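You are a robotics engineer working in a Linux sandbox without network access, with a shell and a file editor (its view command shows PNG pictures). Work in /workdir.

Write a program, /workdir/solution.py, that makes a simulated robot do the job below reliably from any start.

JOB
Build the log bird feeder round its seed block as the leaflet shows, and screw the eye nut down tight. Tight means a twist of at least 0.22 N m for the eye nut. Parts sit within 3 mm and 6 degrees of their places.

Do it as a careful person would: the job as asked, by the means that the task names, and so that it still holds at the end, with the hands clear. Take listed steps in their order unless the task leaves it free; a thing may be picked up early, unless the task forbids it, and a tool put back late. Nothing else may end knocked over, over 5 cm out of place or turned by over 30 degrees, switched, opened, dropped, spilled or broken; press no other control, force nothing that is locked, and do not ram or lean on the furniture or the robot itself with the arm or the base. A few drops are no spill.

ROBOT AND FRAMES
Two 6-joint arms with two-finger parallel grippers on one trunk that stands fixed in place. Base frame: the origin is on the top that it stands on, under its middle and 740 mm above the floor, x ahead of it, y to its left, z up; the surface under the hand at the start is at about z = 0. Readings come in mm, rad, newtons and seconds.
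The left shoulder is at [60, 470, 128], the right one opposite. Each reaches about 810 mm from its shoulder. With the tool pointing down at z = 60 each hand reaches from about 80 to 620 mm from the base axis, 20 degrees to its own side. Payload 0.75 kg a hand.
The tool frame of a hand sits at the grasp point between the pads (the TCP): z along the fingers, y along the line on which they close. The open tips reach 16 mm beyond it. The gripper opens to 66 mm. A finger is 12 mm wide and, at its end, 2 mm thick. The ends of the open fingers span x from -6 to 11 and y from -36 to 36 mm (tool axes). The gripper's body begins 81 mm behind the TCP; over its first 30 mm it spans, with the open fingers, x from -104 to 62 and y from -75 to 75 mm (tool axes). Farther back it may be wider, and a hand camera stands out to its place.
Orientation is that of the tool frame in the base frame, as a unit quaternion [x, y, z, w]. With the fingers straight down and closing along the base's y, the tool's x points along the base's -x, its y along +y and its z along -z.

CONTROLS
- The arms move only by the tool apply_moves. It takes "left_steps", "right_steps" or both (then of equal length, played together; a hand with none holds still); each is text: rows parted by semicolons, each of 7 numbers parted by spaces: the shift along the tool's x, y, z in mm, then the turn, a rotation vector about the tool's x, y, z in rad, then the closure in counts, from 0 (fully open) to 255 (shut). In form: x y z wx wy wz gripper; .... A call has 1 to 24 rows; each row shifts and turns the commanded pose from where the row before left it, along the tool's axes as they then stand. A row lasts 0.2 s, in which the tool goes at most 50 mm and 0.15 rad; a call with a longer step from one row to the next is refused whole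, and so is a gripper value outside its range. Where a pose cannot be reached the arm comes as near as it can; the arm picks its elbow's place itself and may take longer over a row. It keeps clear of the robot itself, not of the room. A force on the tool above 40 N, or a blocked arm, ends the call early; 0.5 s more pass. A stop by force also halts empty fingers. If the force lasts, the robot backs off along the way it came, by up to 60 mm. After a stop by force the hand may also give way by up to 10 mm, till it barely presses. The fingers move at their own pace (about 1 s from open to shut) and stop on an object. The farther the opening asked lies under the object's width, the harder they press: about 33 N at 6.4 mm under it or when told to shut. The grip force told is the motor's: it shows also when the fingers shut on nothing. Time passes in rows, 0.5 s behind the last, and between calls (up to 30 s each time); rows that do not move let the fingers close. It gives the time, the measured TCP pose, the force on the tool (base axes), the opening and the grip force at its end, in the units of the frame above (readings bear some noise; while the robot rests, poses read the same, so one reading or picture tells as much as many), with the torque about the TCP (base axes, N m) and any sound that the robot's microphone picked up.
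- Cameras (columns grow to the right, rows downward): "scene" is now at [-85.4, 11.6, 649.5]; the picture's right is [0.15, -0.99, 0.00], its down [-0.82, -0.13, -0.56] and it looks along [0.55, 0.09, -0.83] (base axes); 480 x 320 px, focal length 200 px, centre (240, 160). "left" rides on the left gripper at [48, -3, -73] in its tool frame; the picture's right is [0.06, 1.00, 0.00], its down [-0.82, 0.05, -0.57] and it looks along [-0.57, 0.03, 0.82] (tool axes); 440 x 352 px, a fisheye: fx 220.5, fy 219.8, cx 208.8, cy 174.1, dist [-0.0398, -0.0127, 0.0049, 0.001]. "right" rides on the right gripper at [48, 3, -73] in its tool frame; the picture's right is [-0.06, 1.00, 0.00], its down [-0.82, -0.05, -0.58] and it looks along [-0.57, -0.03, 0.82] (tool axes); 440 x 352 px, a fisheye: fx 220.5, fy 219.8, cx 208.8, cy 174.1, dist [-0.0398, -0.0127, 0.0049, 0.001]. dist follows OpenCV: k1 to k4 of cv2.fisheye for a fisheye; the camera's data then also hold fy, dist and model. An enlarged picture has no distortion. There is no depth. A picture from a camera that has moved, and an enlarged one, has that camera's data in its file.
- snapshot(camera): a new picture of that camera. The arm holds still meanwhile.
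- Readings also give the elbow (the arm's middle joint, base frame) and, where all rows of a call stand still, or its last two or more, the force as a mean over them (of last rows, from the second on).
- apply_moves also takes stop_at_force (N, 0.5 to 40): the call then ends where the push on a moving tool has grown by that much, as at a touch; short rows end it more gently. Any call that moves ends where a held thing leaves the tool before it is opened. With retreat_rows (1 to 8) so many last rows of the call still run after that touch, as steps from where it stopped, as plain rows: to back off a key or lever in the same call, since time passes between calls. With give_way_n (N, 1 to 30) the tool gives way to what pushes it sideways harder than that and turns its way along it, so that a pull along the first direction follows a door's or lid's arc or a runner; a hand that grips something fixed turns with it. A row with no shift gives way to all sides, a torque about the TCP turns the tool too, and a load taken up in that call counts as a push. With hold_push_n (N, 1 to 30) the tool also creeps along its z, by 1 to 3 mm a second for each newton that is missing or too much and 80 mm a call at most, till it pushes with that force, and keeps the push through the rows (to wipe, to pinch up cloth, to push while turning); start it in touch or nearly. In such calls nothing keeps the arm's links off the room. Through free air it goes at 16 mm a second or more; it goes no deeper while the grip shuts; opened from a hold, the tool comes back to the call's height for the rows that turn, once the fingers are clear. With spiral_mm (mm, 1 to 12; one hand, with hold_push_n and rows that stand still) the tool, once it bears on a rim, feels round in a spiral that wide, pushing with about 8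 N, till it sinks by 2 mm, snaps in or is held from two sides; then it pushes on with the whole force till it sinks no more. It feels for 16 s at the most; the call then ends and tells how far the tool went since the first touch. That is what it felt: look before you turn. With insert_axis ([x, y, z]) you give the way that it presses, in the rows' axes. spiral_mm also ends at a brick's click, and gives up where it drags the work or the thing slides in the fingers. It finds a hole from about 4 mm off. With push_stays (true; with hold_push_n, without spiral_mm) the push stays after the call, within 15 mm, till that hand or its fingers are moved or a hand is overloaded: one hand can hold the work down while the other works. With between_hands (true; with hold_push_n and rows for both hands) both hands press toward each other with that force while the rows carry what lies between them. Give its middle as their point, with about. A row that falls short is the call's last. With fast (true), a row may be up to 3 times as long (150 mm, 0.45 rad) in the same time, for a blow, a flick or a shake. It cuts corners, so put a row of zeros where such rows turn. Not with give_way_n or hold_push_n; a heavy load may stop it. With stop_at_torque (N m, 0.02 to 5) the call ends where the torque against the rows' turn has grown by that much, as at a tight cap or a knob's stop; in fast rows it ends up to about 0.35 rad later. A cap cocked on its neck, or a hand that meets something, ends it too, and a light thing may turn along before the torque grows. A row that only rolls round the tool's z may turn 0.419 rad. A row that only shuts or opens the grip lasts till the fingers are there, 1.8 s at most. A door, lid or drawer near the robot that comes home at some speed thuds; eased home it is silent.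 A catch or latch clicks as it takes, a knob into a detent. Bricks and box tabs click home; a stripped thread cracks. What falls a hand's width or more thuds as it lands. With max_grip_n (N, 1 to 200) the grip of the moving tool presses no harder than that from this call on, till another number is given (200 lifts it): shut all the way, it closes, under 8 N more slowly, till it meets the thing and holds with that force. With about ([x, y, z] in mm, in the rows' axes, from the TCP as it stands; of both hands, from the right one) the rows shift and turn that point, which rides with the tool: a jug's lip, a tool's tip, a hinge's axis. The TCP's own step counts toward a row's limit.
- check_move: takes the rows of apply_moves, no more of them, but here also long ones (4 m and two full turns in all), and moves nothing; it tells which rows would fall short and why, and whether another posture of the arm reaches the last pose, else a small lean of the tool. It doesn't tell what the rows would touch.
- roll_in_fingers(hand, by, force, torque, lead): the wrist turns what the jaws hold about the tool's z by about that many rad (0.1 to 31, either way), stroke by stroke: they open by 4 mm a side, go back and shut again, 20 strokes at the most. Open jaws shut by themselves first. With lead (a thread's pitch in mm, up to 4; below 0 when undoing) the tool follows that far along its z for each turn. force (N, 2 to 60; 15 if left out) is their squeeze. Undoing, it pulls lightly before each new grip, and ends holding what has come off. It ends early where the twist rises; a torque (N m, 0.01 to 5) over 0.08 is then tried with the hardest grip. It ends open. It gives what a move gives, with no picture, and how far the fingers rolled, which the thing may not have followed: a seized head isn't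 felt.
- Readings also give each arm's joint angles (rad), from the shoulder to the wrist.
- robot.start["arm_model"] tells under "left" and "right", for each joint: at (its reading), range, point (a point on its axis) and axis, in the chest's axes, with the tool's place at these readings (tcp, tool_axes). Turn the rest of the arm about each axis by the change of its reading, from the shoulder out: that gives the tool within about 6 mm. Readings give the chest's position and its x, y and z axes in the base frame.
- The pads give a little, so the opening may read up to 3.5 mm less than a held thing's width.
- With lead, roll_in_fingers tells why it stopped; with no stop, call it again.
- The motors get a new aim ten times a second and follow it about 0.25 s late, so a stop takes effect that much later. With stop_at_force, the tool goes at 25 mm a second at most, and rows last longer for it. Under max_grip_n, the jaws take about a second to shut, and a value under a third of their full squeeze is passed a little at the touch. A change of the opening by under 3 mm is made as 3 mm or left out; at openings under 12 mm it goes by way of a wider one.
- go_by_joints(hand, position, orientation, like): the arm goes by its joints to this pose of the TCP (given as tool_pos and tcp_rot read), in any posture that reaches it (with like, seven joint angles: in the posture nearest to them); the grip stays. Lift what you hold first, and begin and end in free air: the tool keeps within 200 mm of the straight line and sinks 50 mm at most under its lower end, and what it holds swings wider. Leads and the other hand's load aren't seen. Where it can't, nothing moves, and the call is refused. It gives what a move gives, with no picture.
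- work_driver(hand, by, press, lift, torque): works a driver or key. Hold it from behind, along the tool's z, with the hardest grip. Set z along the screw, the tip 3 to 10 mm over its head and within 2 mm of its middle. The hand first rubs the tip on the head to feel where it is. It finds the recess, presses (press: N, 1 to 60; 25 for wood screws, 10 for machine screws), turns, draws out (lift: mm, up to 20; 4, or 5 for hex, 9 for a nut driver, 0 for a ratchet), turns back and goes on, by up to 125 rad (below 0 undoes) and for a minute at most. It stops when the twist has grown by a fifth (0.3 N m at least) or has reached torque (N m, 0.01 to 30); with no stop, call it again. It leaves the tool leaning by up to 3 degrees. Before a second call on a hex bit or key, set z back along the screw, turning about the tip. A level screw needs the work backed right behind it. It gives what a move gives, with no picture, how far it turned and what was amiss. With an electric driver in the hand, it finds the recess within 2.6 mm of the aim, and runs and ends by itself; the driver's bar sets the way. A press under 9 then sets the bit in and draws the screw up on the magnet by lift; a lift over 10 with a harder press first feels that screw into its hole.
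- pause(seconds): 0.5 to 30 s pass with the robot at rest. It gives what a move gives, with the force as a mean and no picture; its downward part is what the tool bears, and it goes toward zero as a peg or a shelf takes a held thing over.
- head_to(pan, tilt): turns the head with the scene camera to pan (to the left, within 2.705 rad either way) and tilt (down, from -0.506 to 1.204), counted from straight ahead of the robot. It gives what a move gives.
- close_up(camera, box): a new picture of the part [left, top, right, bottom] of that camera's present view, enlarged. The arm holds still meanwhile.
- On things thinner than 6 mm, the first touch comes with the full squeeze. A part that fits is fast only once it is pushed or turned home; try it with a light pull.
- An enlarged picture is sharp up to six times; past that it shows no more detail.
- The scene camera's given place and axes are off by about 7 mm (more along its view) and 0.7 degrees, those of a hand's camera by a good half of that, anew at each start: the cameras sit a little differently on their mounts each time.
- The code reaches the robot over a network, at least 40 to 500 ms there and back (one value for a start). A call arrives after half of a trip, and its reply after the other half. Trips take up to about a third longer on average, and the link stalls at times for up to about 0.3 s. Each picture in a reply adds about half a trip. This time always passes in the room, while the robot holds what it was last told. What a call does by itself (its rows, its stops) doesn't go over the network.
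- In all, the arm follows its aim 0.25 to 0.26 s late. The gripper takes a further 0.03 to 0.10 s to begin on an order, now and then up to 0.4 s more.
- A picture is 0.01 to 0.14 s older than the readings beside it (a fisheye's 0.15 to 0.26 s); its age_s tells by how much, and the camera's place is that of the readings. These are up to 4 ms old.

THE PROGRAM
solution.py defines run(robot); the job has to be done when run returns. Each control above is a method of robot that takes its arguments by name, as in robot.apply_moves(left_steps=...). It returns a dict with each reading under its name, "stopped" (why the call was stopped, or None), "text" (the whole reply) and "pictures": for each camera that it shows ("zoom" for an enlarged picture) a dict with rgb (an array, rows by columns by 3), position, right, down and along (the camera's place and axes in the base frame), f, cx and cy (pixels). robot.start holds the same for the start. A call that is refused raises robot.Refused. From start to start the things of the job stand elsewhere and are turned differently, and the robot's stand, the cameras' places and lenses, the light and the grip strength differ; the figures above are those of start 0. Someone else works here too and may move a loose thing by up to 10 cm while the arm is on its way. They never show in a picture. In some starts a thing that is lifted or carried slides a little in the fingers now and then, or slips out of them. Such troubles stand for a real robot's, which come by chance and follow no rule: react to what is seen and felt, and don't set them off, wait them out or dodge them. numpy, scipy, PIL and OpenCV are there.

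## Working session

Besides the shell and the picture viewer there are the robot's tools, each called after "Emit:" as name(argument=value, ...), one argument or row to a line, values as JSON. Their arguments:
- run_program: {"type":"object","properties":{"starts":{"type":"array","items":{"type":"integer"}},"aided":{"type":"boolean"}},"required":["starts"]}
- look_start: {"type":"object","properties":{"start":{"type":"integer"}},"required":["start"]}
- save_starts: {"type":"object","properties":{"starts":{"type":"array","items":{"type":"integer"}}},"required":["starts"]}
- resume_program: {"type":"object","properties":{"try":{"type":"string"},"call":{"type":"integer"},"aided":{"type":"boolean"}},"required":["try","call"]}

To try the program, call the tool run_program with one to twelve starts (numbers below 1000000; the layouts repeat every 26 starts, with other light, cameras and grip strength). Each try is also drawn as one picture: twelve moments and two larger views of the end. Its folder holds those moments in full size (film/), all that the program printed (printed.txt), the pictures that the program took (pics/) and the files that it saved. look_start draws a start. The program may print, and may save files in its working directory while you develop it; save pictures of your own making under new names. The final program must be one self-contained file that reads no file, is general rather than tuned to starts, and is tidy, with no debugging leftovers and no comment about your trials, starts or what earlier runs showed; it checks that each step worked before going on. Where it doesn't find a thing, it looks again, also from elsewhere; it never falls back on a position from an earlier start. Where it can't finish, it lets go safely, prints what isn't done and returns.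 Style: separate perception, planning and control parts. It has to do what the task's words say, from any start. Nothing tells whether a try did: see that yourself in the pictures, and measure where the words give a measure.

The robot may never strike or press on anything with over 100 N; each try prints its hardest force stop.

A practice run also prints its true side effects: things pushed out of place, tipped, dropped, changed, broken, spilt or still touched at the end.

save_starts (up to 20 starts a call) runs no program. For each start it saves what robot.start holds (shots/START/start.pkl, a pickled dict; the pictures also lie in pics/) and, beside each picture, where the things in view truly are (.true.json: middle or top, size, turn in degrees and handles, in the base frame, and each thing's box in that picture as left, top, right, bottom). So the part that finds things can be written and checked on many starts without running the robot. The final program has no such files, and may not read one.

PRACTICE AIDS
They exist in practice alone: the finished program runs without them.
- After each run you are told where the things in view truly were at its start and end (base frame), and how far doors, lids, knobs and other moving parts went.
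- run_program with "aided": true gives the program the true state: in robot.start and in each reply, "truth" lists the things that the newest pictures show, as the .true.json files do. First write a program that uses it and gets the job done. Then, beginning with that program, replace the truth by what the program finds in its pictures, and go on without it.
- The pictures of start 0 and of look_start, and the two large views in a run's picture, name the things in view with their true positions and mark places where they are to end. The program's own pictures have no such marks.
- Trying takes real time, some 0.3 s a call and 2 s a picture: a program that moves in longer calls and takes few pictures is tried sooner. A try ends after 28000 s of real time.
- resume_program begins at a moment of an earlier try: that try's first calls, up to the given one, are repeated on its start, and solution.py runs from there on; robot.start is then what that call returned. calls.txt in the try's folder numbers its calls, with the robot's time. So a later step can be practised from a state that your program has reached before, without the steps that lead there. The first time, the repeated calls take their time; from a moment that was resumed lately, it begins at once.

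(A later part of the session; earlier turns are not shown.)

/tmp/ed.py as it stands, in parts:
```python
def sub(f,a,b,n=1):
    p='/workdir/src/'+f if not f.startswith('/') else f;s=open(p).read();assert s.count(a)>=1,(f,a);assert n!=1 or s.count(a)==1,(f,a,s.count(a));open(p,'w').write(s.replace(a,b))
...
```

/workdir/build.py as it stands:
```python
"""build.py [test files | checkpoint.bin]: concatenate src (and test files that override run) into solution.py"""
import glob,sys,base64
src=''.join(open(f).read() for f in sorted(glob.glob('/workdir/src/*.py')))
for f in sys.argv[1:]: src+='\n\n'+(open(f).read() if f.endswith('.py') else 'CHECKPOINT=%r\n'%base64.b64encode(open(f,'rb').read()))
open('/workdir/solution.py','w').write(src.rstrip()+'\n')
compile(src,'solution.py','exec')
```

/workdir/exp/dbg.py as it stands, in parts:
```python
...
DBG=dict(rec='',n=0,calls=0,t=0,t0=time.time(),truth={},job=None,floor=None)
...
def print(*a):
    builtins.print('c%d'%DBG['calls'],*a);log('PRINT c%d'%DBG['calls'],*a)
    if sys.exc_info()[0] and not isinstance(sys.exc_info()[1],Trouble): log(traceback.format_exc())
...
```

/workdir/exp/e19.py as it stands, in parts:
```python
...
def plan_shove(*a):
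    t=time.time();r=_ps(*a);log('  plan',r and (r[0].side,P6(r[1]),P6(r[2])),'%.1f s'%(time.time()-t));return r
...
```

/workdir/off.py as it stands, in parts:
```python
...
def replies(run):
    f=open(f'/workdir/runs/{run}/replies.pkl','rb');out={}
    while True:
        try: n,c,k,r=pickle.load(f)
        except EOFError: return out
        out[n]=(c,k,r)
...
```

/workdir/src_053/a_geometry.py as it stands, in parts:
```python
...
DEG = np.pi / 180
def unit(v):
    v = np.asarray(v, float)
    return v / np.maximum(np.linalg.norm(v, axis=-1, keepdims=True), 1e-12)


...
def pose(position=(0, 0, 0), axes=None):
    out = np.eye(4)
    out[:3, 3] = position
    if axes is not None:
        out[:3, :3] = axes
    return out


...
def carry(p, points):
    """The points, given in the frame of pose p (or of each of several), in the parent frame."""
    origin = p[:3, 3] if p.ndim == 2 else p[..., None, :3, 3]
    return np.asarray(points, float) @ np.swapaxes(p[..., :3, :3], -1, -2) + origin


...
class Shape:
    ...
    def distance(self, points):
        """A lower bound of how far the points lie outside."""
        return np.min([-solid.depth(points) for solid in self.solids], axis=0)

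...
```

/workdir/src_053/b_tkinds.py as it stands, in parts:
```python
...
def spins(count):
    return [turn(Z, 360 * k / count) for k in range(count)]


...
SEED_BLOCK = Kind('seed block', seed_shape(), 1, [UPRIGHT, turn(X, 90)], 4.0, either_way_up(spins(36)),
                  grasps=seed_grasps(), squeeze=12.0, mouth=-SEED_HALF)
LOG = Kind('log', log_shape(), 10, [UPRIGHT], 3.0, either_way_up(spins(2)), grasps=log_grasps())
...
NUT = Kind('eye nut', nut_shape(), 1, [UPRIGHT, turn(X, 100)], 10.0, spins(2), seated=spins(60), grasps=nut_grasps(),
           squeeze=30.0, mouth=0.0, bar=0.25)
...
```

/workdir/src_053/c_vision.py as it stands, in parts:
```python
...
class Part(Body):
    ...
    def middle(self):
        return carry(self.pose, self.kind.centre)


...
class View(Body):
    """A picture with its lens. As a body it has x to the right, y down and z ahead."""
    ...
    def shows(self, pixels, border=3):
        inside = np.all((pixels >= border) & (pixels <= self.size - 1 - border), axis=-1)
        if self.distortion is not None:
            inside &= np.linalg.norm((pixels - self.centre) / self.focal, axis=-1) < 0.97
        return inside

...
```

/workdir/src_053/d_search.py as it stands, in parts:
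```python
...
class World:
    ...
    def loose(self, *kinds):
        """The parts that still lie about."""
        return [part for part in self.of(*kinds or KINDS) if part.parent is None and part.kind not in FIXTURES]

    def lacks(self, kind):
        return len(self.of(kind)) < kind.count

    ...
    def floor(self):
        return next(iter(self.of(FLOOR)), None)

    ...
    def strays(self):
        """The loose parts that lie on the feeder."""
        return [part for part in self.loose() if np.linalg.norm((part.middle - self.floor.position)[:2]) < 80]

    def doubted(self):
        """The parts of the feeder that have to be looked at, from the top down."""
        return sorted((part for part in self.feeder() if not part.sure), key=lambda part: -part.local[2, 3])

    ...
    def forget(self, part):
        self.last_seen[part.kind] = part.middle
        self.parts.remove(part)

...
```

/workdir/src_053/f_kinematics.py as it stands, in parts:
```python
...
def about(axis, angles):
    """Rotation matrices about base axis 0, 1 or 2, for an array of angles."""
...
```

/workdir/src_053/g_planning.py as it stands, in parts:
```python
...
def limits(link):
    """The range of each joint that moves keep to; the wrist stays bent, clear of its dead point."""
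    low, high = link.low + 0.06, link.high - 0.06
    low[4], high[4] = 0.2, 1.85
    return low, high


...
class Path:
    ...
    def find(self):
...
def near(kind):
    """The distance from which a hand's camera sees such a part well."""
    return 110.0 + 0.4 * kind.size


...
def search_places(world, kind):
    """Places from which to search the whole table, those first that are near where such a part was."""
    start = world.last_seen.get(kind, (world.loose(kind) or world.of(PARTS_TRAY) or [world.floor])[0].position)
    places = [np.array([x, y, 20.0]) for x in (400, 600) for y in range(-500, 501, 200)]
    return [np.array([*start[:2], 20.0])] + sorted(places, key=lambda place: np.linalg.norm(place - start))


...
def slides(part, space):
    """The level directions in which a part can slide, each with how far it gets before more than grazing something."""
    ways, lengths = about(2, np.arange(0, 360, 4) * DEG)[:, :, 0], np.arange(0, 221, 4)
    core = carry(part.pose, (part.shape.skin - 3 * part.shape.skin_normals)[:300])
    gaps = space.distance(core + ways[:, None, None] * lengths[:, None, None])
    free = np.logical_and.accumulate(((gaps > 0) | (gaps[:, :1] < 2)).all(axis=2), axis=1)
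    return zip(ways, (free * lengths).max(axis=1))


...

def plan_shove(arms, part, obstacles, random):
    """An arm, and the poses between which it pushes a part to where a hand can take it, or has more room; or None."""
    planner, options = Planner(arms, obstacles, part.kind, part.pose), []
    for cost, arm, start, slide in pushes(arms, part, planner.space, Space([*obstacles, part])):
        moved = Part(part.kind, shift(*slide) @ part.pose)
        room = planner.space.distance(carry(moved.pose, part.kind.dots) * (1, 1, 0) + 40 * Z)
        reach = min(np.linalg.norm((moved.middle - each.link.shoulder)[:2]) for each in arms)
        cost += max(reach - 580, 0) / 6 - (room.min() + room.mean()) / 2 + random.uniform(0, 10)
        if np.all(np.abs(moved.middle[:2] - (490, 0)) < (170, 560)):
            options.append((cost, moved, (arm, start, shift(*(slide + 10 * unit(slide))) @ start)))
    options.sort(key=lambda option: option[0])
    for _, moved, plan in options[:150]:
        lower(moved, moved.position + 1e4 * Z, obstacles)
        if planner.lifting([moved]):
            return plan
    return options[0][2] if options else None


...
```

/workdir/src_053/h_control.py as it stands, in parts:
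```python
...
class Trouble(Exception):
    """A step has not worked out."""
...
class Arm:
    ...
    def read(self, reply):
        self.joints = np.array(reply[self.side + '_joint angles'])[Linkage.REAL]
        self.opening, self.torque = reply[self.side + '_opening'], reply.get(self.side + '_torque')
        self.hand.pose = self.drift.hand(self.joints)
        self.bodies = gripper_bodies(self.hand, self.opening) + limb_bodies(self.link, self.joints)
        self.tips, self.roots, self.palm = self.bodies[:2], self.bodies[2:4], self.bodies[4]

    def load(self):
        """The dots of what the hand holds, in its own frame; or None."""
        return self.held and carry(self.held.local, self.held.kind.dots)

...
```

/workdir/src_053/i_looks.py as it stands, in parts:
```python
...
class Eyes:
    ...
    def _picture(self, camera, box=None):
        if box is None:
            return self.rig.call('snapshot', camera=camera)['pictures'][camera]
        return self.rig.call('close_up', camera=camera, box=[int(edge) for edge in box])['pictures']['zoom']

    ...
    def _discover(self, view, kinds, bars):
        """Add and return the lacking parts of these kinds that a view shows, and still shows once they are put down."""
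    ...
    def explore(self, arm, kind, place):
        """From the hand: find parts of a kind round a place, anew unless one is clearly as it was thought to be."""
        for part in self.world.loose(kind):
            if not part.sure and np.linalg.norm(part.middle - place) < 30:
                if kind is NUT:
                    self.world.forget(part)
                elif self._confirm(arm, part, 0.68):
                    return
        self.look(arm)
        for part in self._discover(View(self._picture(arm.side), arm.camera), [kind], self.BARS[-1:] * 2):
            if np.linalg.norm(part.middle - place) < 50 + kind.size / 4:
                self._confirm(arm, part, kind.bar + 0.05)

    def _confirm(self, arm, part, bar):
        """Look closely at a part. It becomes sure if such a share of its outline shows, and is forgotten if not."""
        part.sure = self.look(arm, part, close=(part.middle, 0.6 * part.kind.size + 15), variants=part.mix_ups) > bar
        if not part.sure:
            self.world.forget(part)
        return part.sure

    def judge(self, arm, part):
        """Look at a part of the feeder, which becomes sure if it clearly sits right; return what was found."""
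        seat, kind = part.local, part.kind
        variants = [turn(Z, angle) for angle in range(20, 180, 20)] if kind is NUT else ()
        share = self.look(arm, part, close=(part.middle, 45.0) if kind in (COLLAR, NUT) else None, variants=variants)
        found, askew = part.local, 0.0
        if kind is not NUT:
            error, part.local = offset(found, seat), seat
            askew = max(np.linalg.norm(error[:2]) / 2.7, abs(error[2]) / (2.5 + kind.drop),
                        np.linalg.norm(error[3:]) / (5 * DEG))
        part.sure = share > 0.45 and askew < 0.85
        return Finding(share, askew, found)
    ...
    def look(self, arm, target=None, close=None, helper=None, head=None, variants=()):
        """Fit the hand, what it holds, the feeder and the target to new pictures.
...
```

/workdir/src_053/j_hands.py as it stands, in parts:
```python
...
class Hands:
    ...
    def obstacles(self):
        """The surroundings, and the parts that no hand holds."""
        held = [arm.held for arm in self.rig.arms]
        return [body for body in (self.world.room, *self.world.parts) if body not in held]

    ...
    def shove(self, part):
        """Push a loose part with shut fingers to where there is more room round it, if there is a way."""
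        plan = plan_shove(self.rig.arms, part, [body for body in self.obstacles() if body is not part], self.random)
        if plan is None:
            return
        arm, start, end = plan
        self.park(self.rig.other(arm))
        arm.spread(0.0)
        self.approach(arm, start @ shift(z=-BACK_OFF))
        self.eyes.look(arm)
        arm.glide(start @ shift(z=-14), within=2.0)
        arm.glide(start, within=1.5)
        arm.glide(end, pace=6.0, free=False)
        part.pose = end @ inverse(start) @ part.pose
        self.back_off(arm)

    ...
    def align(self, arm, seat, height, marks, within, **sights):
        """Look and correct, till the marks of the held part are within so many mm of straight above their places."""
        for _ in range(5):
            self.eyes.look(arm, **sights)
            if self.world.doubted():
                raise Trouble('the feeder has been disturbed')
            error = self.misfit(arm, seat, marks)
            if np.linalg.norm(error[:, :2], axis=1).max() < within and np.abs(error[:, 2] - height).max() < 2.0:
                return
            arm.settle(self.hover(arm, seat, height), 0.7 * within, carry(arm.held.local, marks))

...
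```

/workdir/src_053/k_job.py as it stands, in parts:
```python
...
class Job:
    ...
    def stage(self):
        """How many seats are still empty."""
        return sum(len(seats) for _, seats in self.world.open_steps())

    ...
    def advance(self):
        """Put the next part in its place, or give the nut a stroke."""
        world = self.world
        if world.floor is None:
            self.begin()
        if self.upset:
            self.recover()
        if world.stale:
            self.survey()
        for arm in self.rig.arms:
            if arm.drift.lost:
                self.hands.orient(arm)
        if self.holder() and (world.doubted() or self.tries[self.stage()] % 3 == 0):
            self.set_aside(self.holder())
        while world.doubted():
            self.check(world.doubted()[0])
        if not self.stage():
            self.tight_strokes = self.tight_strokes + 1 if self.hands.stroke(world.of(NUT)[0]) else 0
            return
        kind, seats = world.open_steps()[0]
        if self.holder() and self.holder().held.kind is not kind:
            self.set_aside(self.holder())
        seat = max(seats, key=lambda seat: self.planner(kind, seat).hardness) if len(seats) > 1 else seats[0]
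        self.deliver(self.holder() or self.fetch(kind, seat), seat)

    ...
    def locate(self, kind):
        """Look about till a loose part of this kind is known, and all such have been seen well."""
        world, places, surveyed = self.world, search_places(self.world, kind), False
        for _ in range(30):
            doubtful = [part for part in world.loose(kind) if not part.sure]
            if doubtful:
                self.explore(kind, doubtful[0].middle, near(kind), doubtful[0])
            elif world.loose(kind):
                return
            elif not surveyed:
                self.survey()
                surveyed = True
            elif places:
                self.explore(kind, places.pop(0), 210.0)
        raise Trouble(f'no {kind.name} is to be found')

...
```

```bash
cd /workdir && cat > /tmp/x.py <<'E'
import pickle,sys,numpy as np
for run,cs in (('053_start268',(376,377,395,396,706,707)),('053_start274',(846,847,1188,1189))):
    f=open(f'/workdir/runs/{run}/replies.pkl','rb')
    while 1:
        try:n,c,k,r=pickle.load(f)
        except EOFError:break
        if n in cs:
            s='left' if 'left_steps' in k or k.get('hand')=='left' else 'right'
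            t=r['text'];i=t.find('out of reach')
            print(run,n,c,s,r.get(s+'_tool_pos'),np.round(np.array(r.get(s+'_joint angles',np.zeros(7)))[[0,1,3,4,5,6]],2), repr(t[max(i-150,0):i+330]) if i>=0 else '')
E
python3 /tmp/x.py; sed -n 60,122p src/g_planning.py; cat src/f_kinematics.py
```

```text
053_start268 376 apply_moves right [296.7, -435.6, 138.6] [ 0.87 -0.62  2.74 -1.16  1.05 -1.19] 
053_start268 377 apply_moves right [296.6, -424.9, 122.3] [ 0.92 -0.56  2.8  -1.27  1.01 -1.1 ] "ening: 32.3\nright_finger_force: 0.1\nright_joint angles: [0.923, -0.56, 0.0, 2.801, -1.272, 1.011, -1.1]\nright_elbow: [-6.1, -557.0, 413.9]\nright hand out of reach, approached as far as the arm can: row 2 (row 2: the arm would meet the robot's body; short by 10.0 mm and 0.0 rad)\nright joints allow a turn about the tool's z of: [4.014, -1.92]\nchest position: [-0.1, 0.2, 128.0]\nchest axes: [[1.0, 0.0, 0.0], [0.0, 1.0, 0.0], [0.0, 0.0, 1.0]]\nhead pan, tilt: [0.0, 0.901]\nstops so "
053_start268 395 apply_moves right [233.8, -404.4, 116.7] [ 0.06 -0.64  2.54  0.31  1.13 -1.19] 
053_start268 396 apply_moves right [202.2, -413.5, 92.9] [ 0.03 -0.75  2.67  0.3   1.12 -1.44] "g: 65.9\nright_finger_force: 0.1\nright_joint angles: [0.026, -0.749, 0.0, 2.672, 0.297, 1.117, -1.443]\nright_elbow: [-100.0, -474.1, 388.1]\nright hand out of reach, approached as far as the arm can: row 2 (row 2: the arm would meet the robot's body; short by 5.0 mm and 0.017 rad)\nright joints allow a turn about the tool's z of: [1.92, 0.0]\nchest position: [-0.1, 0.2, 128.0]\nchest axes: [[1.0, 0.0, 0.0], [0.0, 1.0, 0.0], [0.0, 0.0, 1.0]]\nhead pan, tilt: [0.0, 0.901]\nstops so fa"
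053_start268 706 apply_moves right [295.0, -475.7, 294.0] [-0.04 -0.41  1.75  0.02  1.76 -0.08] 
053_start268 707 apply_moves right [201.6, -427.4, 76.0] [-0.07 -0.64  2.68  0.3   1.11 -1.55] "g: 34.6\nright_finger_force: 0.0\nright_joint angles: [-0.066, -0.642, 0.0, 2.679, 0.295, 1.108, -1.548]\nright_elbow: [-72.1, -460.9, 404.0]\nright hand out of reach, approached as far as the arm can: row 14 (row 14: the arm would meet the robot's body; short by 10.0 mm and 0.035 rad)\nright joints allow a turn about the tool's z of: [4.538, -1.396]\nchest position: [-0.1, 0.2, 128.0]\nchest axes: [[1.0, 0.0, 0.0], [0.0, 1.0, 0.0], [0.0, 0.0, 1.0]]\nhead pan, tilt: [0.0, 0.901]\nstop"
053_start274 846 apply_moves right [255.3, -312.7, 135.9] [ 0.78 -0.17  2.09 -0.13  1.42  0.47] 
053_start274 847 apply_moves right [200.8, -463.8, 101.9] [ 0.89 -0.33  2.59 -0.56  1.51 -0.57] "ng: 65.7\nright_finger_force: 0.2\nright_joint angles: [0.892, -0.328, 0.0, 2.588, -0.559, 1.508, -0.572]\nright_elbow: [35.0, -501.0, 431.0]\nright hand out of reach, approached as far as the arm can: row 16 (row 16: the arm would meet the robot's body; short by 7.0 mm and 0.017 rad)\nright joints allow a turn about the tool's z of: [0.175, -1.745]\nchest position: [0.1, -0.0, 128.0]\nchest axes: [[1.0, 0.0, 0.0], [0.0, 1.0, 0.0], [0.0, 0.0, 1.0]]\nhead pan, tilt: [0.0, 0.899]\nstops"
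053_start274 1188 apply_moves right [295.5, -492.3, 297.0] [-0.09 -0.37  1.71 -0.01  1.81 -0.04] 
053_start274 1189 apply_moves right [210.4, -494.6, 70.3] [ 0.43 -0.57  2.71 -0.49  1.13 -1.18] "ng: 33.9\nright_finger_force: 0.1\nright_joint angles: [0.433, -0.572, 0.0, 2.714, -0.494, 1.127, -1.18]\nright_elbow: [-42.1, -516.9, 412.0]\nright hand out of reach, approached as far as the arm can: row 20 (row 20: the arm would meet the robot's body; short by 8.0 mm and 0.07 rad)\nright joints allow a turn about the tool's z of: [4.189, -1.745]\nchest position: [0.1, -0.0, 128.0]\nchest axes: [[1.0, 0.0, 0.0], [0.0, 1.0, 0.0], [0.0, 0.0, 1.0]]\nhead pan, tilt: [0.0, 0.899]\nstops "


def limb_bodies(link, posture):
    joints = (link.shoulder, *link.frames(posture)[:2])
    return [Body(pose(a, axes_from(b - a, np.cross(b - a, Z) + 1e-3)), LIMB) for a, b in zip(joints, joints[1:])]


def clearance(link, postures, openings, space, load=None):
    """How far the arm, and the dots of what it holds, keep from obstacles in each posture.

    The limbs' gaps are stretched, so that the farthest that the space tells of is ample.
    """
    tools, (upper_arm, forearm) = link.tool(postures), link.limbs(postures)
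    gaps = [space.distance(carry(tools, GRIPPER.dots(openings))) - GRIPPER.margins,
            np.interp(space.distance(upper_arm), (0, 57, space.FAR), (-48, 9, 48)), 2 * (space.distance(forearm) - 45)]
    if load is not None:
        gaps.append(space.distance(carry(tools, load)))
    return np.hstack(gaps).min(axis=1)


def limits(link):
    """The range of each joint that moves keep to; the wrist stays bent, clear of its dead point."""
    low, high = link.low + 0.06, link.high - 0.06
    low[4], high[4] = 0.2, 1.85
    return low, high


def strain(link, tools):
    """The postures for these tool poses, and a cost for nearness to their limits (inf: beyond)."""
    postures, stretch = link.postures(tools)
    low, high = limits(link)
    room = np.minimum(postures - low, high - postures).min(axis=-1)
    cost = np.maximum(stretch - 565, 0) ** 2 / 500 + np.maximum(0.25 - room, 0) ** 2 * 40
    return postures, np.where((stretch < 600) & (room > 0), cost, np.inf)


def jumps(postures):
    """Whether a joint leaps between postures for poses that are near each other, as it does at the end of its range."""
    return np.abs(np.diff(postures, axis=0)).max(axis=(0, -1), initial=0) > 1.2


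def crowding(gap):
    """A cost for passing so near to something."""
    return np.where(gap > 1, np.maximum(7 - np.minimum(gap, 7), 0) ** 2 / 8, np.inf)


def blindness(tools):
    """A cost for a hand camera that looks past the table."""
    return np.maximum(np.arccos(np.clip(-tools[..., 2, :3] @ CAMERA_AXIS, -1, 1)) / DEG - 50, 0) ** 2 / 900


def stance_costs(link, stations, openings, space):
    """The cost of having the tool at all of several stations (stations x choices x 4 x 4)."""
    postures, cost = strain(link, stations)
    cost = cost.max(axis=0)
    cost[jumps(postures)] = np.inf
    openings = np.broadcast_to(openings, cost.shape)
    gap = np.full(len(cost), np.inf)
    for at_station in postures:
        live = np.flatnonzero(np.isfinite(cost) & (gap > 1))
        for chunk in np.array_split(live, len(live) // 500 + 1):
            gap[chunk] = np.minimum(gap[chunk], clearance(link, at_station[chunk], openings[chunk], space))
    return cost + crowding(gap)
# ======================================================================================
# Planning: the arm
# ======================================================================================

def about(axis, angles):
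    """Rotation matrices about base axis 0, 1 or 2, for an array of angles."""
    a, b = (axis + 1) % 3, (axis + 2) % 3
    out = np.zeros((*np.shape(angles), 3, 3))
    out[..., axis, axis] = 1
    out[..., a, a] = out[..., b, b] = np.cos(angles)
    out[..., b, a] = np.sin(angles)
    out[..., a, b] = -np.sin(angles)
    return out


class Linkage:
    """One arm's links. Its joints: waist, shoulder, elbow, forearm roll, wrist pitch, wrist roll."""

    REAL = [0, 1, 3, 4, 5, 6]
    UPPER = np.array([60.0, 0.0, 300.0])
    FOREARM = 300.0
    HAND = 199.7

    def __init__(self, model, chest):
        self.shoulder, self.lean, self.zero = np.add(model['point'][1], chest), np.eye(3), np.zeros(6)
        self.mirror = np.sign(model['axis'][0][2])
        self.signs = np.array([self.mirror, 1, 1, self.mirror, 1, self.mirror])
        self.low, self.high = np.array(model['range'])[self.REAL].T

    def frames(self, joints):
        """Elbow, wrist, tool pose and joint axes, for an array of postures."""
        q = (joints + self.zero) * self.signs
        waist = self.lean @ about(2, q[..., 0])
        upper = waist @ about(1, q[..., 1])
        fore = upper @ about(1, q[..., 2]) @ about(2, q[..., 3])
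        hand = fore @ about(1, q[..., 4]) @ about(2, q[..., 5])
        elbow = self.shoulder + upper @ self.UPPER
        wrist = elbow + fore[..., 2] * self.FOREARM
        tool = np.zeros((*q.shape[:-1], 4, 4))
        tool[..., :3, :3], tool[..., :3, 3], tool[..., 3, 3] = hand, wrist + hand[..., 2] * self.HAND, 1
        axes = [waist[..., 2], waist[..., 1], waist[..., 1], fore[..., 2], fore[..., 1], hand[..., 2]]
        return elbow, wrist, tool, np.stack(axes, axis=-2) * self.signs[:, None]

    def tool(self, joints):
        return self.frames(joints)[2]

    def limbs(self, joints):
        """Dots along the upper arm, which is cranked before the elbow, and along the forearm."""
        elbow, wrist, _, axes = self.frames(joints)
        span, (crank, _, length) = elbow - self.shoulder, self.UPPER
        upper = (length * span - crank * np.cross(axes[..., 1, :], span)) * length / (self.UPPER @ self.UPPER)
        shares = np.linspace(0, 1, 9)[:, None]
        return self.shoulder + shares[4:] * upper[:, None], wrist[:, None] + shares * (elbow - wrist)[:, None]

    def jacobian(self, joints):
        """The tool's twist for a unit turn of each joint, as columns."""
        elbow, wrist, tool, axes = self.frames(joints)
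        pivots = np.array([self.shoulder, self.shoulder, elbow, wrist, wrist, wrist])
        return np.vstack([np.cross(axes, tool[:3, 3] - pivots).T, axes.T])

    def postures(self, tools):
        """Joint angles for an array of tool poses, and how far the wrist is from the shoulder."""
        wrist = (tools[..., :3, 3] - tools[..., :3, 2] * self.HAND - self.shoulder) @ self.lean
        stretch = np.linalg.norm(wrist, axis=-1)
        upper, crank = np.linalg.norm(self.UPPER), np.arctan2(self.UPPER[0], self.UPPER[2])
        bend = np.arccos(np.clip((stretch ** 2 - upper ** 2 - self.FOREARM ** 2) / (2 * upper * self.FOREARM), -1, 1))
        waist = np.arctan2(wrist[..., 1], wrist[..., 0])
        shoulder = (np.arctan2(np.hypot(wrist[..., 0], wrist[..., 1]), wrist[..., 2]) - crank
                    - np.arctan2(self.FOREARM * np.sin(bend), upper + self.FOREARM * np.cos(bend)))
        elbow = bend + crank
        rest = np.swapaxes(self.lean @ about(2, waist) @ about(1, shoulder + elbow), -1, -2) @ tools[..., :3, :3]
        joints = [waist, shoulder, elbow, np.arctan2(rest[..., 1, 2], rest[..., 0, 2]),
                  np.arccos(np.clip(rest[..., 2, 2], -1, 1)), np.arctan2(rest[..., 2, 1], -rest[..., 2, 0])]
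        return np.stack(joints, axis=-1) * self.signs - self.zero, stretch
```

```bash
cd /workdir && cat > /tmp/x.py <<'E'
import pickle,sys,numpy as np,glob,os
for run in sorted(glob.glob('/workdir/runs/04[79]_*')):
    if not os.path.exists(run+'/replies.pkl'):continue
    f=open(run+'/replies.pkl','rb');q=[];oor=0
    while 1:
        try:n,c,k,r=pickle.load(f)
        except Exception:break
        for s in('left','right'):
            if s+'_joint angles' in r and (s+'_steps' in k): q.append([n,*np.array(r[s+'_joint angles'])[[3,5]],*r[s+'_tool_pos']])
        oor+='out of reach' in r.get('text','')
    q=np.array(q);print(run[-12:],oor,np.round(q[np.argmax(q[:,1])],2).tolist(),(q[:,1]>2.3).sum(),(q[:,1]>2.45).sum())
E
python3 /tmp/x.py; sed -n '/^def plan_view/,/^def elbow_room/p' src/g_planning.py
```

```text
047_start157 0 [180.0, 2.04, 0.63, 417.6, -222.4, 44.5] 0 0
047_start158 0 [470.0, 2.67, 0.44, 360.1, 356.8, 101.1] 7 7
047_start161 0 [407.0, 2.37, 0.69, 381.6, 425.2, 77.8] 5 0
047_start163 1 [160.0, 2.81, 0.54, 297.0, -527.1, 76.5] 39 30
047_start164 0 [409.0, 2.54, 0.49, 426.8, 341.3, 102.8] 8 3
047_start167 0 [464.0, 2.37, 0.9, 381.7, 403.8, 71.4] 7 0
047_start173 0 [429.0, 2.55, 0.46, 339.9, 389.9, 79.5] 6 6
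047_start179 0 [438.0, 2.44, 0.53, 377.3, 445.4, 121.3] 7 0
049_start209 0 [146.0, 2.02, 0.73, 416.8, -235.4, 72.2] 0 0
049_start211 0 [403.0, 2.3, 1.05, 341.0, 419.1, 74.9] 0 0
049_start213 2 [181.0, 2.34, 0.69, 362.9, -322.1, 40.7] 5 0
049_start214 0 [346.0, 2.17, 0.56, 415.8, 276.8, 90.6] 0 0
049_start216 0 [412.0, 2.53, 0.52, 430.9, 338.9, 105.8] 8 4
049_start218 0 [394.0, 2.26, 0.82, 379.4, 428.0, 76.8] 0 0
049_start222 0 [564.0, 2.56, 0.59, 366.4, 443.7, 86.8] 8 7
049_start225 0 [376.0, 2.55, 0.47, 339.6, 389.8, 79.9] 6 6
def plan_view(arms, place, distance, space, blockers, random, slant=30.0, across=(0, 0, 0)):
    """An arm, and a pose of its hand from which the camera sees a place past the fingers; or None.

    The line of sight is to be about so many degrees off the vertical, and perhaps across a direction.
    """
    turns = np.array([tool_at((0, 0, 0), lean, toward) @ turn(Z, flip)
                      for lean in range(0, 76, 15) for toward in range(0, 360, 20) for flip in (0, 180)])
    options = []
    for arm, farther in itertools.product(arms, (1.0, 1.3, 1.7)):
        camera, tools = arm.camera.local, turns.copy()
        gaze = unit(camera[:3, 2] - 0.3 * camera[:3, 1]) * distance * farther
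        tools[:, :3, 3] = place - turns[:, :3, :3] @ (camera[:3, 3] + gaze)
        back = turns[:, :3, :3] @ -gaze
        postures, cost = strain(arm.link, tools)
        cost += ((np.arccos(unit(back)[:, 2]) / DEG - slant) / 20) ** 2
        cost += 6 * (farther - 1) + random.uniform(0, 1, len(cost))
        cost += 8 * (first_hit(blockers, place, back)[0] < 1) + 4 * (unit(back) @ across) ** 2
        cost += crowding(clearance(arm.link, postures, FULL_OPENING, space) / 3.5 - 6)
        options.append((cost.min(), arm, tools[np.argmin(cost)]))
    cost, arm, tool = min(options, key=lambda option: option[0])
    return (arm, tool) if np.isfinite(cost) else None


def search_places(world, kind):
    """Places from which to search the whole table, those first that are near where such a part was."""
    start = world.last_seen.get(kind, (world.loose(kind) or world.of(PARTS_TRAY) or [world.floor])[0].position)
    places = [np.array([x, y, 20.0]) for x in (400, 600) for y in range(-500, 501, 200)]
    return [np.array([*start[:2], 20.0])] + sorted(places, key=lambda place: np.linalg.norm(place - start))


def elbow_room(part):
```

```bash
cd /workdir && cat /tmp/ed.py && cat > /tmp/e.py <<'E'
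exec(open('/tmp/ed.py').read())
sub('g_planning.py','''    """The postures for these tool poses, and a cost for nearness to their limits (inf: beyond)."""
    postures, stretch = link.postures(tools)
    low, high = limits(link)
    room = np.minimum(postures - low, high - postures).min(axis=-1)
''','''    """The postures for these tool poses, and a cost for nearness to their limits (inf: beyond).

    With both elbow and wrist bent far, the gripper would meet the arm's own foot.
    """
    postures, stretch = link.postures(tools)
    low, high = limits(link)
    room = np.minimum(postures - low, high - postures).min(axis=-1)
    room = np.minimum(room, 2.94 - postures[..., 2] - 0.3 * postures[..., 4])
''')
sub('g_planning.py','''def elbow_room(part):''','''def fall_places(world, kind):
    """Places all round the feeder, if a part of this kind was last seen so near that it may have fallen on it."""
    if np.linalg.norm((world.last_seen.get(kind, np.inf) - world.floor.position)[:2]) > 170:
        return []
    return [carry(world.floor.pose @ spin, (55, 55, 60)) for spin in spins(4)]


def elbow_room(part):''')
sub('g_planning.py','''    """The level directions in which a part can slide, each with how far it gets before more than grazing something."""
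    ways, lengths = about(2, np.arange(0, 360, 4) * DEG)[:, :, 0], np.arange(0, 221, 4)
''','''    """The level directions in which a part slides and does not roll, each with how far it gets unhindered."""
    ways, lengths = about(2, np.arange(0, 360, 4) * DEG)[:, :, 0], np.arange(0, 221, 4)
    axis = part.pose[:3, 0 if part.kind is LOG else 2]
    if part.kind in (LOG, SEED_BLOCK) and abs(axis[2]) < 0.7:
        ways = ways[np.abs(ways @ unit(axis * (1, 1, 0))) > np.cos(15 * DEG)]
''')
sub('g_planning.py','def plan_shove(arms, part, obstacles, random):','def plan_shove(arms, part, table, obstacles, random):')
sub('g_planning.py','''        if np.all(np.abs(moved.middle[:2] - (490, 0)) < (170, 560)):
''','''        round_about = (moved.middle + 45 * np.array(spins(8))[:, :3, 0]) * (1, 1, 0)
        if table.shape.distance(round_about).max() < 1 and np.all(np.abs(moved.middle[:2] - (490, 0)) < (170, 560)):
''')
sub('j_hands.py','''        plan = plan_shove(self.rig.arms, part, [body for body in self.obstacles() if body is not part], self.random)
''','''        others = [body for body in self.obstacles() if body is not part]
        plan = plan_shove(self.rig.arms, part, self.world.table, others, self.random)
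''')
sub('j_hands.py','''        for _ in range(5):
            self.eyes.look(arm, **sights)
            if self.world.doubted():
                raise Trouble('the feeder has been disturbed')
''','''        part, gripped = arm.held, arm.held.local
        for _ in range(5):
            self.eyes.look(arm, **sights)
            if self.world.doubted():
                raise Trouble('the feeder has been disturbed')
            if part.kind.mouth is None and abs(part.local[:3, 0] @ gripped[:3, 0]) < np.cos(10 * DEG):
                raise Trouble(f'the {part.kind.name} has been turned in the fingers')
''')
sub('i_looks.py','''        """From the hand: find parts of a kind round a place, anew unless one is clearly as it was thought to be."""
        for part in self.world.loose(kind):
            if not part.sure and np.linalg.norm(part.middle - place) < 30:
                if kind is NUT:
                    self.world.forget(part)
                elif self._confirm(arm, part, 0.68):
                    return
        self.look(arm)
        for part in self._discover(View(self._picture(arm.side), arm.camera), [kind], self.BARS[-1:] * 2):
            if np.linalg.norm(part.middle - place) < 50 + kind.size / 4:
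                self._confirm(arm, part, kind.bar + 0.05)

    def _confirm(self, arm, part, bar):
        """Look closely at a part. It becomes sure if such a share of its outline shows, and is forgotten if not."""
        part.sure = self.look(arm, part, close=(part.middle, 0.6 * part.kind.size + 15), variants=part.mix_ups) > bar
        if not part.sure:
            self.world.forget(part)
        return part.sure
''','''        """From the hand: find parts of a kind round a place, anew unless one is clearly as it was thought to be.

        On the feeder, wood lies against wood and shows less clearly: such a part is kept if no better one is found.
        """
        world, faint = self.world, None
        for part in world.loose(kind):
            if not part.sure and np.linalg.norm(part.middle - place) < 30:
                stray = part in world.strays()
                if kind is NUT:
                    world.forget(part)
                elif self._confirm(arm, part, 0.68) > 0.55 and stray:
                    faint = part
                if part.sure:
                    return
        self.look(arm)
        for part in self._discover(View(self._picture(arm.side), arm.camera), [kind], self.BARS[-1:] * 2):
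            if np.linalg.norm(part.middle - place) < 50 + kind.size / 4:
                self._confirm(arm, part, kind.bar + 0.05)
        if faint and world.lacks(kind):
            faint.sure = True
            world.parts.append(faint)

    def _confirm(self, arm, part, bar):
        """Return the share of a part's outline that a close look shows. Over the bar it is sure, else forgotten."""
        share = self.look(arm, part, close=(part.middle, 0.6 * part.kind.size + 15), variants=part.mix_ups)
        part.sure = share > bar
        if not part.sure:
            self.world.forget(part)
        return share
''')
sub('k_job.py','''        world, places, surveyed = self.world, search_places(self.world, kind), False
        for _ in range(30):
            doubtful = [part for part in world.loose(kind) if not part.sure]
            if doubtful:
                self.explore(kind, doubtful[0].middle, near(kind), doubtful[0])
''','''        world, surveyed = self.world, False
        places, round_feeder = search_places(world, kind), fall_places(world, kind)
        for _ in range(34):
            doubtful = [part for part in world.loose(kind) if not part.sure]
            if doubtful:
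                self.explore(kind, doubtful[0].middle, near(kind), doubtful[0])
            elif world.lacks(kind) and round_feeder:
                self.explore(kind, round_feeder.pop(), 170.0)
''')
sub('k_job.py','''(world.doubted() or self.tries[self.stage()] % 3 == 0)''','''(world.doubted() or world.strays() or self.tries[self.stage()] % 3 == 0)''')
E
python3 /tmp/e.py; grep -n "def carry" -A6 src/a_geometry.py; awk 'length>120' src/*.py; ls runs/053_start274/cp_2[5-9]* runs/053_start268/cp_[23]0* runs/053_start268/cp_2*; cat exp/e19.py; grep -n "restore" -A22 exp/dbg.py | head -70
```

```text
def sub(f,a,b,n=1):
    p='/workdir/src/'+f if not f.startswith('/') else f;s=open(p).read();assert s.count(a)>=1,(f,a);assert n!=1 or s.count(a)==1,(f,a,s.count(a));open(p,'w').write(s.replace(a,b))
def cut(f,a,b,new):
    p='/workdir/src/'+f if not f.startswith('/') else f;s=open(p).read();i=s.index(a);j=s.index(b,i);open(p,'w').write(s[:i]+new+s[j:])
59:def carry(p, points):
60-    """The points, given in the frame of pose p (or of each of several), in the parent frame."""
61-    origin = p[:3, 3] if p.ndim == 2 else p[..., None, :3, 3]
62-    return np.asarray(points, float) @ np.swapaxes(p[..., :3, :3], -1, -2) + origin
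63-
64-
65-def nudge(p, twist):
runs/053_start268/cp_206.bin
runs/053_start268/cp_206.bin
runs/053_start268/cp_226.bin
runs/053_start268/cp_236.bin
runs/053_start268/cp_287.bin
runs/053_start268/cp_301.bin
runs/053_start274/cp_252.bin
runs/053_start274/cp_261.bin
# stress test: parts are let fall on the way
wrap(Hands,'shove',lambda s,p:(log('shove',p.kind.name,P6(p.pose),true_of(p)),open('shove_%d.bin'%DBG['calls'],'wb').write(freeze(DBG['job'],p))))
_ps=plan_shove
def plan_shove(*a):
    t=time.time();r=_ps(*a);log('  plan',r and (r[0].side,P6(r[1]),P6(r[2])),'%.1f s'%(time.time()-t));return r
DROP=dict(plan=None,armed=False)
def armed(r,s,g):
    J=DBG['job']
    if DROP['plan'] is None:
        rng=DROP['rng']=np.random.default_rng(int(abs(J.world.floor.position[0])*1000)+DBG['calls'])
        DROP['plan']={5,4,*rng.choice(np.arange(6,16),3,replace=False).tolist()}|{k for k,p in((16,.5),(3,.6),(1,.7)) if rng.random()<p}
        if 'CHECKPOINT' in globals(): DROP['plan']={k for k in DROP['plan'] if k<J.stage()}
    DROP['armed']=J.stage() in DROP['plan'] and g.part.kind is J.world.open_steps()[0][0]
wrap(Hands,'take',after=armed)
_travel=Arm.travel
def travel(s,goal,space,pace=None):
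    if not(s.held and DROP['armed']): return _travel(s,goal,space,pace)
    DROP['armed']=False;DROP['plan'].discard(DBG['job'].stage())
    corners=Path(s.link,s.joints,s.drift.posture(goal),s.opening,space,s.load()).find()
    if corners is None: raise Trouble('no free path')
    postures=s._paced(np.vstack([corners[0]]+[np.linspace(a,b,20)[1:] for a,b in zip(corners,corners[1:])]),5.0)
    s.follow(postures[:max(int(len(postures)*DROP['rng'].uniform(0.2,0.9)),1)],25.0)
    part=s.held;print('DROP',part.kind.name,part.middle.round());s.let_go(16);s.held=part
    raise Slip(s)
Arm.travel=travel
DBG['stop']=lambda J:J.stage()==0
123:def restore(robot,blob=None):
124-    names=_names();names['robot']=robot;names['none']=None
125-    class U(pickle.Unpickler):
126-        def persistent_load(s,k): return names[k]
127-    J,extra,d=U(io.BytesIO(zlib.decompress(blob or base64.b64decode(CHECKPOINT)))).load();DBG.update(d);DBG['job']=J
128-    if not hasattr(J.world,'room'): J.world.room=surroundings(J.world.table)
129-    for a in J.rig.arms: a.drift.__dict__.setdefault('misses',0)
130-    return J,extra
131-def checkpoint(J):
132-    if J.world.floor: open('cp_%d.bin'%DBG['calls'],'wb').write(freeze(J,None))
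133-    log('CP',DBG['calls'],'stage',J.stage(),'try',J.tries[J.stage()],'t',round(DBG['t']),'real',round(time.time()-DBG['t0']))
134-    if DBG.get('stop') and DBG['stop'](J): raise SystemExit
135-wrap(Job,'advance',checkpoint)
136-def run(robot):
137:    if 'CHECKPOINT' in globals(): job=restore(robot)[0];job.tries[job.stage()]-=1
138-    else: job=Job(robot)
139-    DBG['job']=job
140-    try: job.work()
141-    except SystemExit: pass
142-    except Exception: log(traceback.format_exc());builtins.print(traceback.format_exc()[-600:])
143-    try: job.finish()
144-    except Exception: log(traceback.format_exc());builtins.print(traceback.format_exc()[-600:])
145-    print('t',round(DBG['t']),'real',round(time.time()-DBG['t0']))
```

```bash
cd /workdir && cat > exp/e20.py <<'E'
# resume: stop after two more parts
S0={}
def _stop(J):
    S0.setdefault('s',J.stage());return J.stage()<=S0['s']-2 or DBG['calls']-S0.setdefault('c',DBG['calls'])>260
DBG['stop']=_stop
E
grep -n "_confirm\|explore" exp/dbg.py | cut -c1-200; python3 build.py exp/dbg.py exp/e20.py runs/053_start274/cp_261.bin && (timeout 500 python3 t94.py 2 3 8 > /tmp/t94.txt 2>&1 &)
```

```text
86:def preexplore(s,arm,kind,place): log('explore',kind.name,place,arm.side,P6(arm.hand.pose));open('explore_%04d.bin'%DBG['calls'],'wb').write(freeze(DBG['job'],(arm,kind,place)))
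87:wrap(Eyes,'explore',preexplore,lambda r,s,arm,kind,place:log('  ->',[(P6(p.pose),p.sure) for p in s.world.loose(kind) if np.linalg.norm(p.middle-place)<100 or kind.count==1]))
```

Emit:
resume_program(
  try="053_start274",
  call=261,
  aided=true,
)

```text
start 274: the program ran to its end; ended at 750 s after 122 calls; force stops 0; side effects: none; picture: runs/054_start274/film.png
truly, at the start (base frame, mm): feeder floor middle [443.0, 61.0, 103.0], turned 101.0 degrees; notched log middle [598.0, -286.0, 26.0], turned 90.0 degrees; notched log middle [598.0, -134.0, 26.0], turned 90.0 degrees; notched log middle [554.0, -286.0, 26.0], turned 90.0 degrees; notched log middle [554.0, -134.0, 26.0], turned 90.0 degrees; notched log middle [510.0, -286.0, 26.0], turned 90.0 degrees; notched log middle [510.0, -134.0, 26.0], turned 90.0 degrees; notched log middle [466.0, -286.0, 26.0], turned 90.0 degrees; notched log middle [466.0, -134.0, 26.0], turned 90.0 degrees; notched log middle [422.0, -286.0, 26.0], turned 90.0 degrees; notched log middle [422.0, -134.0, 26.0], turned 90.0 degrees; seed block middle [627.0, 219.0, 49.0], turned -150.0 degrees; gable middle [458.0, 207.0, 46.0], turned 180.0 degrees; gable middle [458.0, 251.0, 46.0], turned 180.0 degrees; feeder roof middle [381.0, 423.0, 45.0], turned -127.0 degrees; copper collar middle [564.0, 440.0, 16.0], turned -138.0 degrees
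truly, at the end (base frame, mm): feeder floor middle [443.0, 59.0, 103.0], turned 101.0 degrees; notched log middle [399.0, 51.0, 51.0], turned 101.0 degrees; notched log middle [598.0, -134.0, 26.0], turned 90.0 degrees; notched log middle [531.0, -195.0, 29.0], turned 91.0 degrees; notched log middle [555.0, -133.0, 26.0], turned 91.0 degrees; notched log middle [434.0, 103.0, 67.0], turned -169.0 degrees; notched log middle [508.0, -133.0, 26.0], turned 91.0 degrees; notched log middle [434.0, 104.0, 35.0], turned -169.0 degrees; notched log middle [466.0, -134.0, 26.0], turned 90.0 degrees; notched log middle [451.0, 14.0, 35.0], turned -169.0 degrees; notched log middle [486.0, 67.0, 51.0], turned 101.0 degrees; seed block middle [443.0, 61.0, 53.0], turned -111.0 degrees; gable middle [458.0, 207.0, 46.0], turned 180.0 degrees; gable middle [458.0, 251.0, 46.0], turned 180.0 degrees; feeder roof middle [381.0, 423.0, 45.0], turned -127.0 degrees; copper collar middle [564.0, 440.0, 16.0], turned -138.0 degrees
c292 Trouble: there is no room for the right hand
c383 Not done. Still to be put in place: 1 x log, 2 x log, 2 x log, 2 x gable, 1 x roof, 1 x collar, 1 x eye nut; then the eye nut has to be tightened.
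c383 t 750 real 684
```

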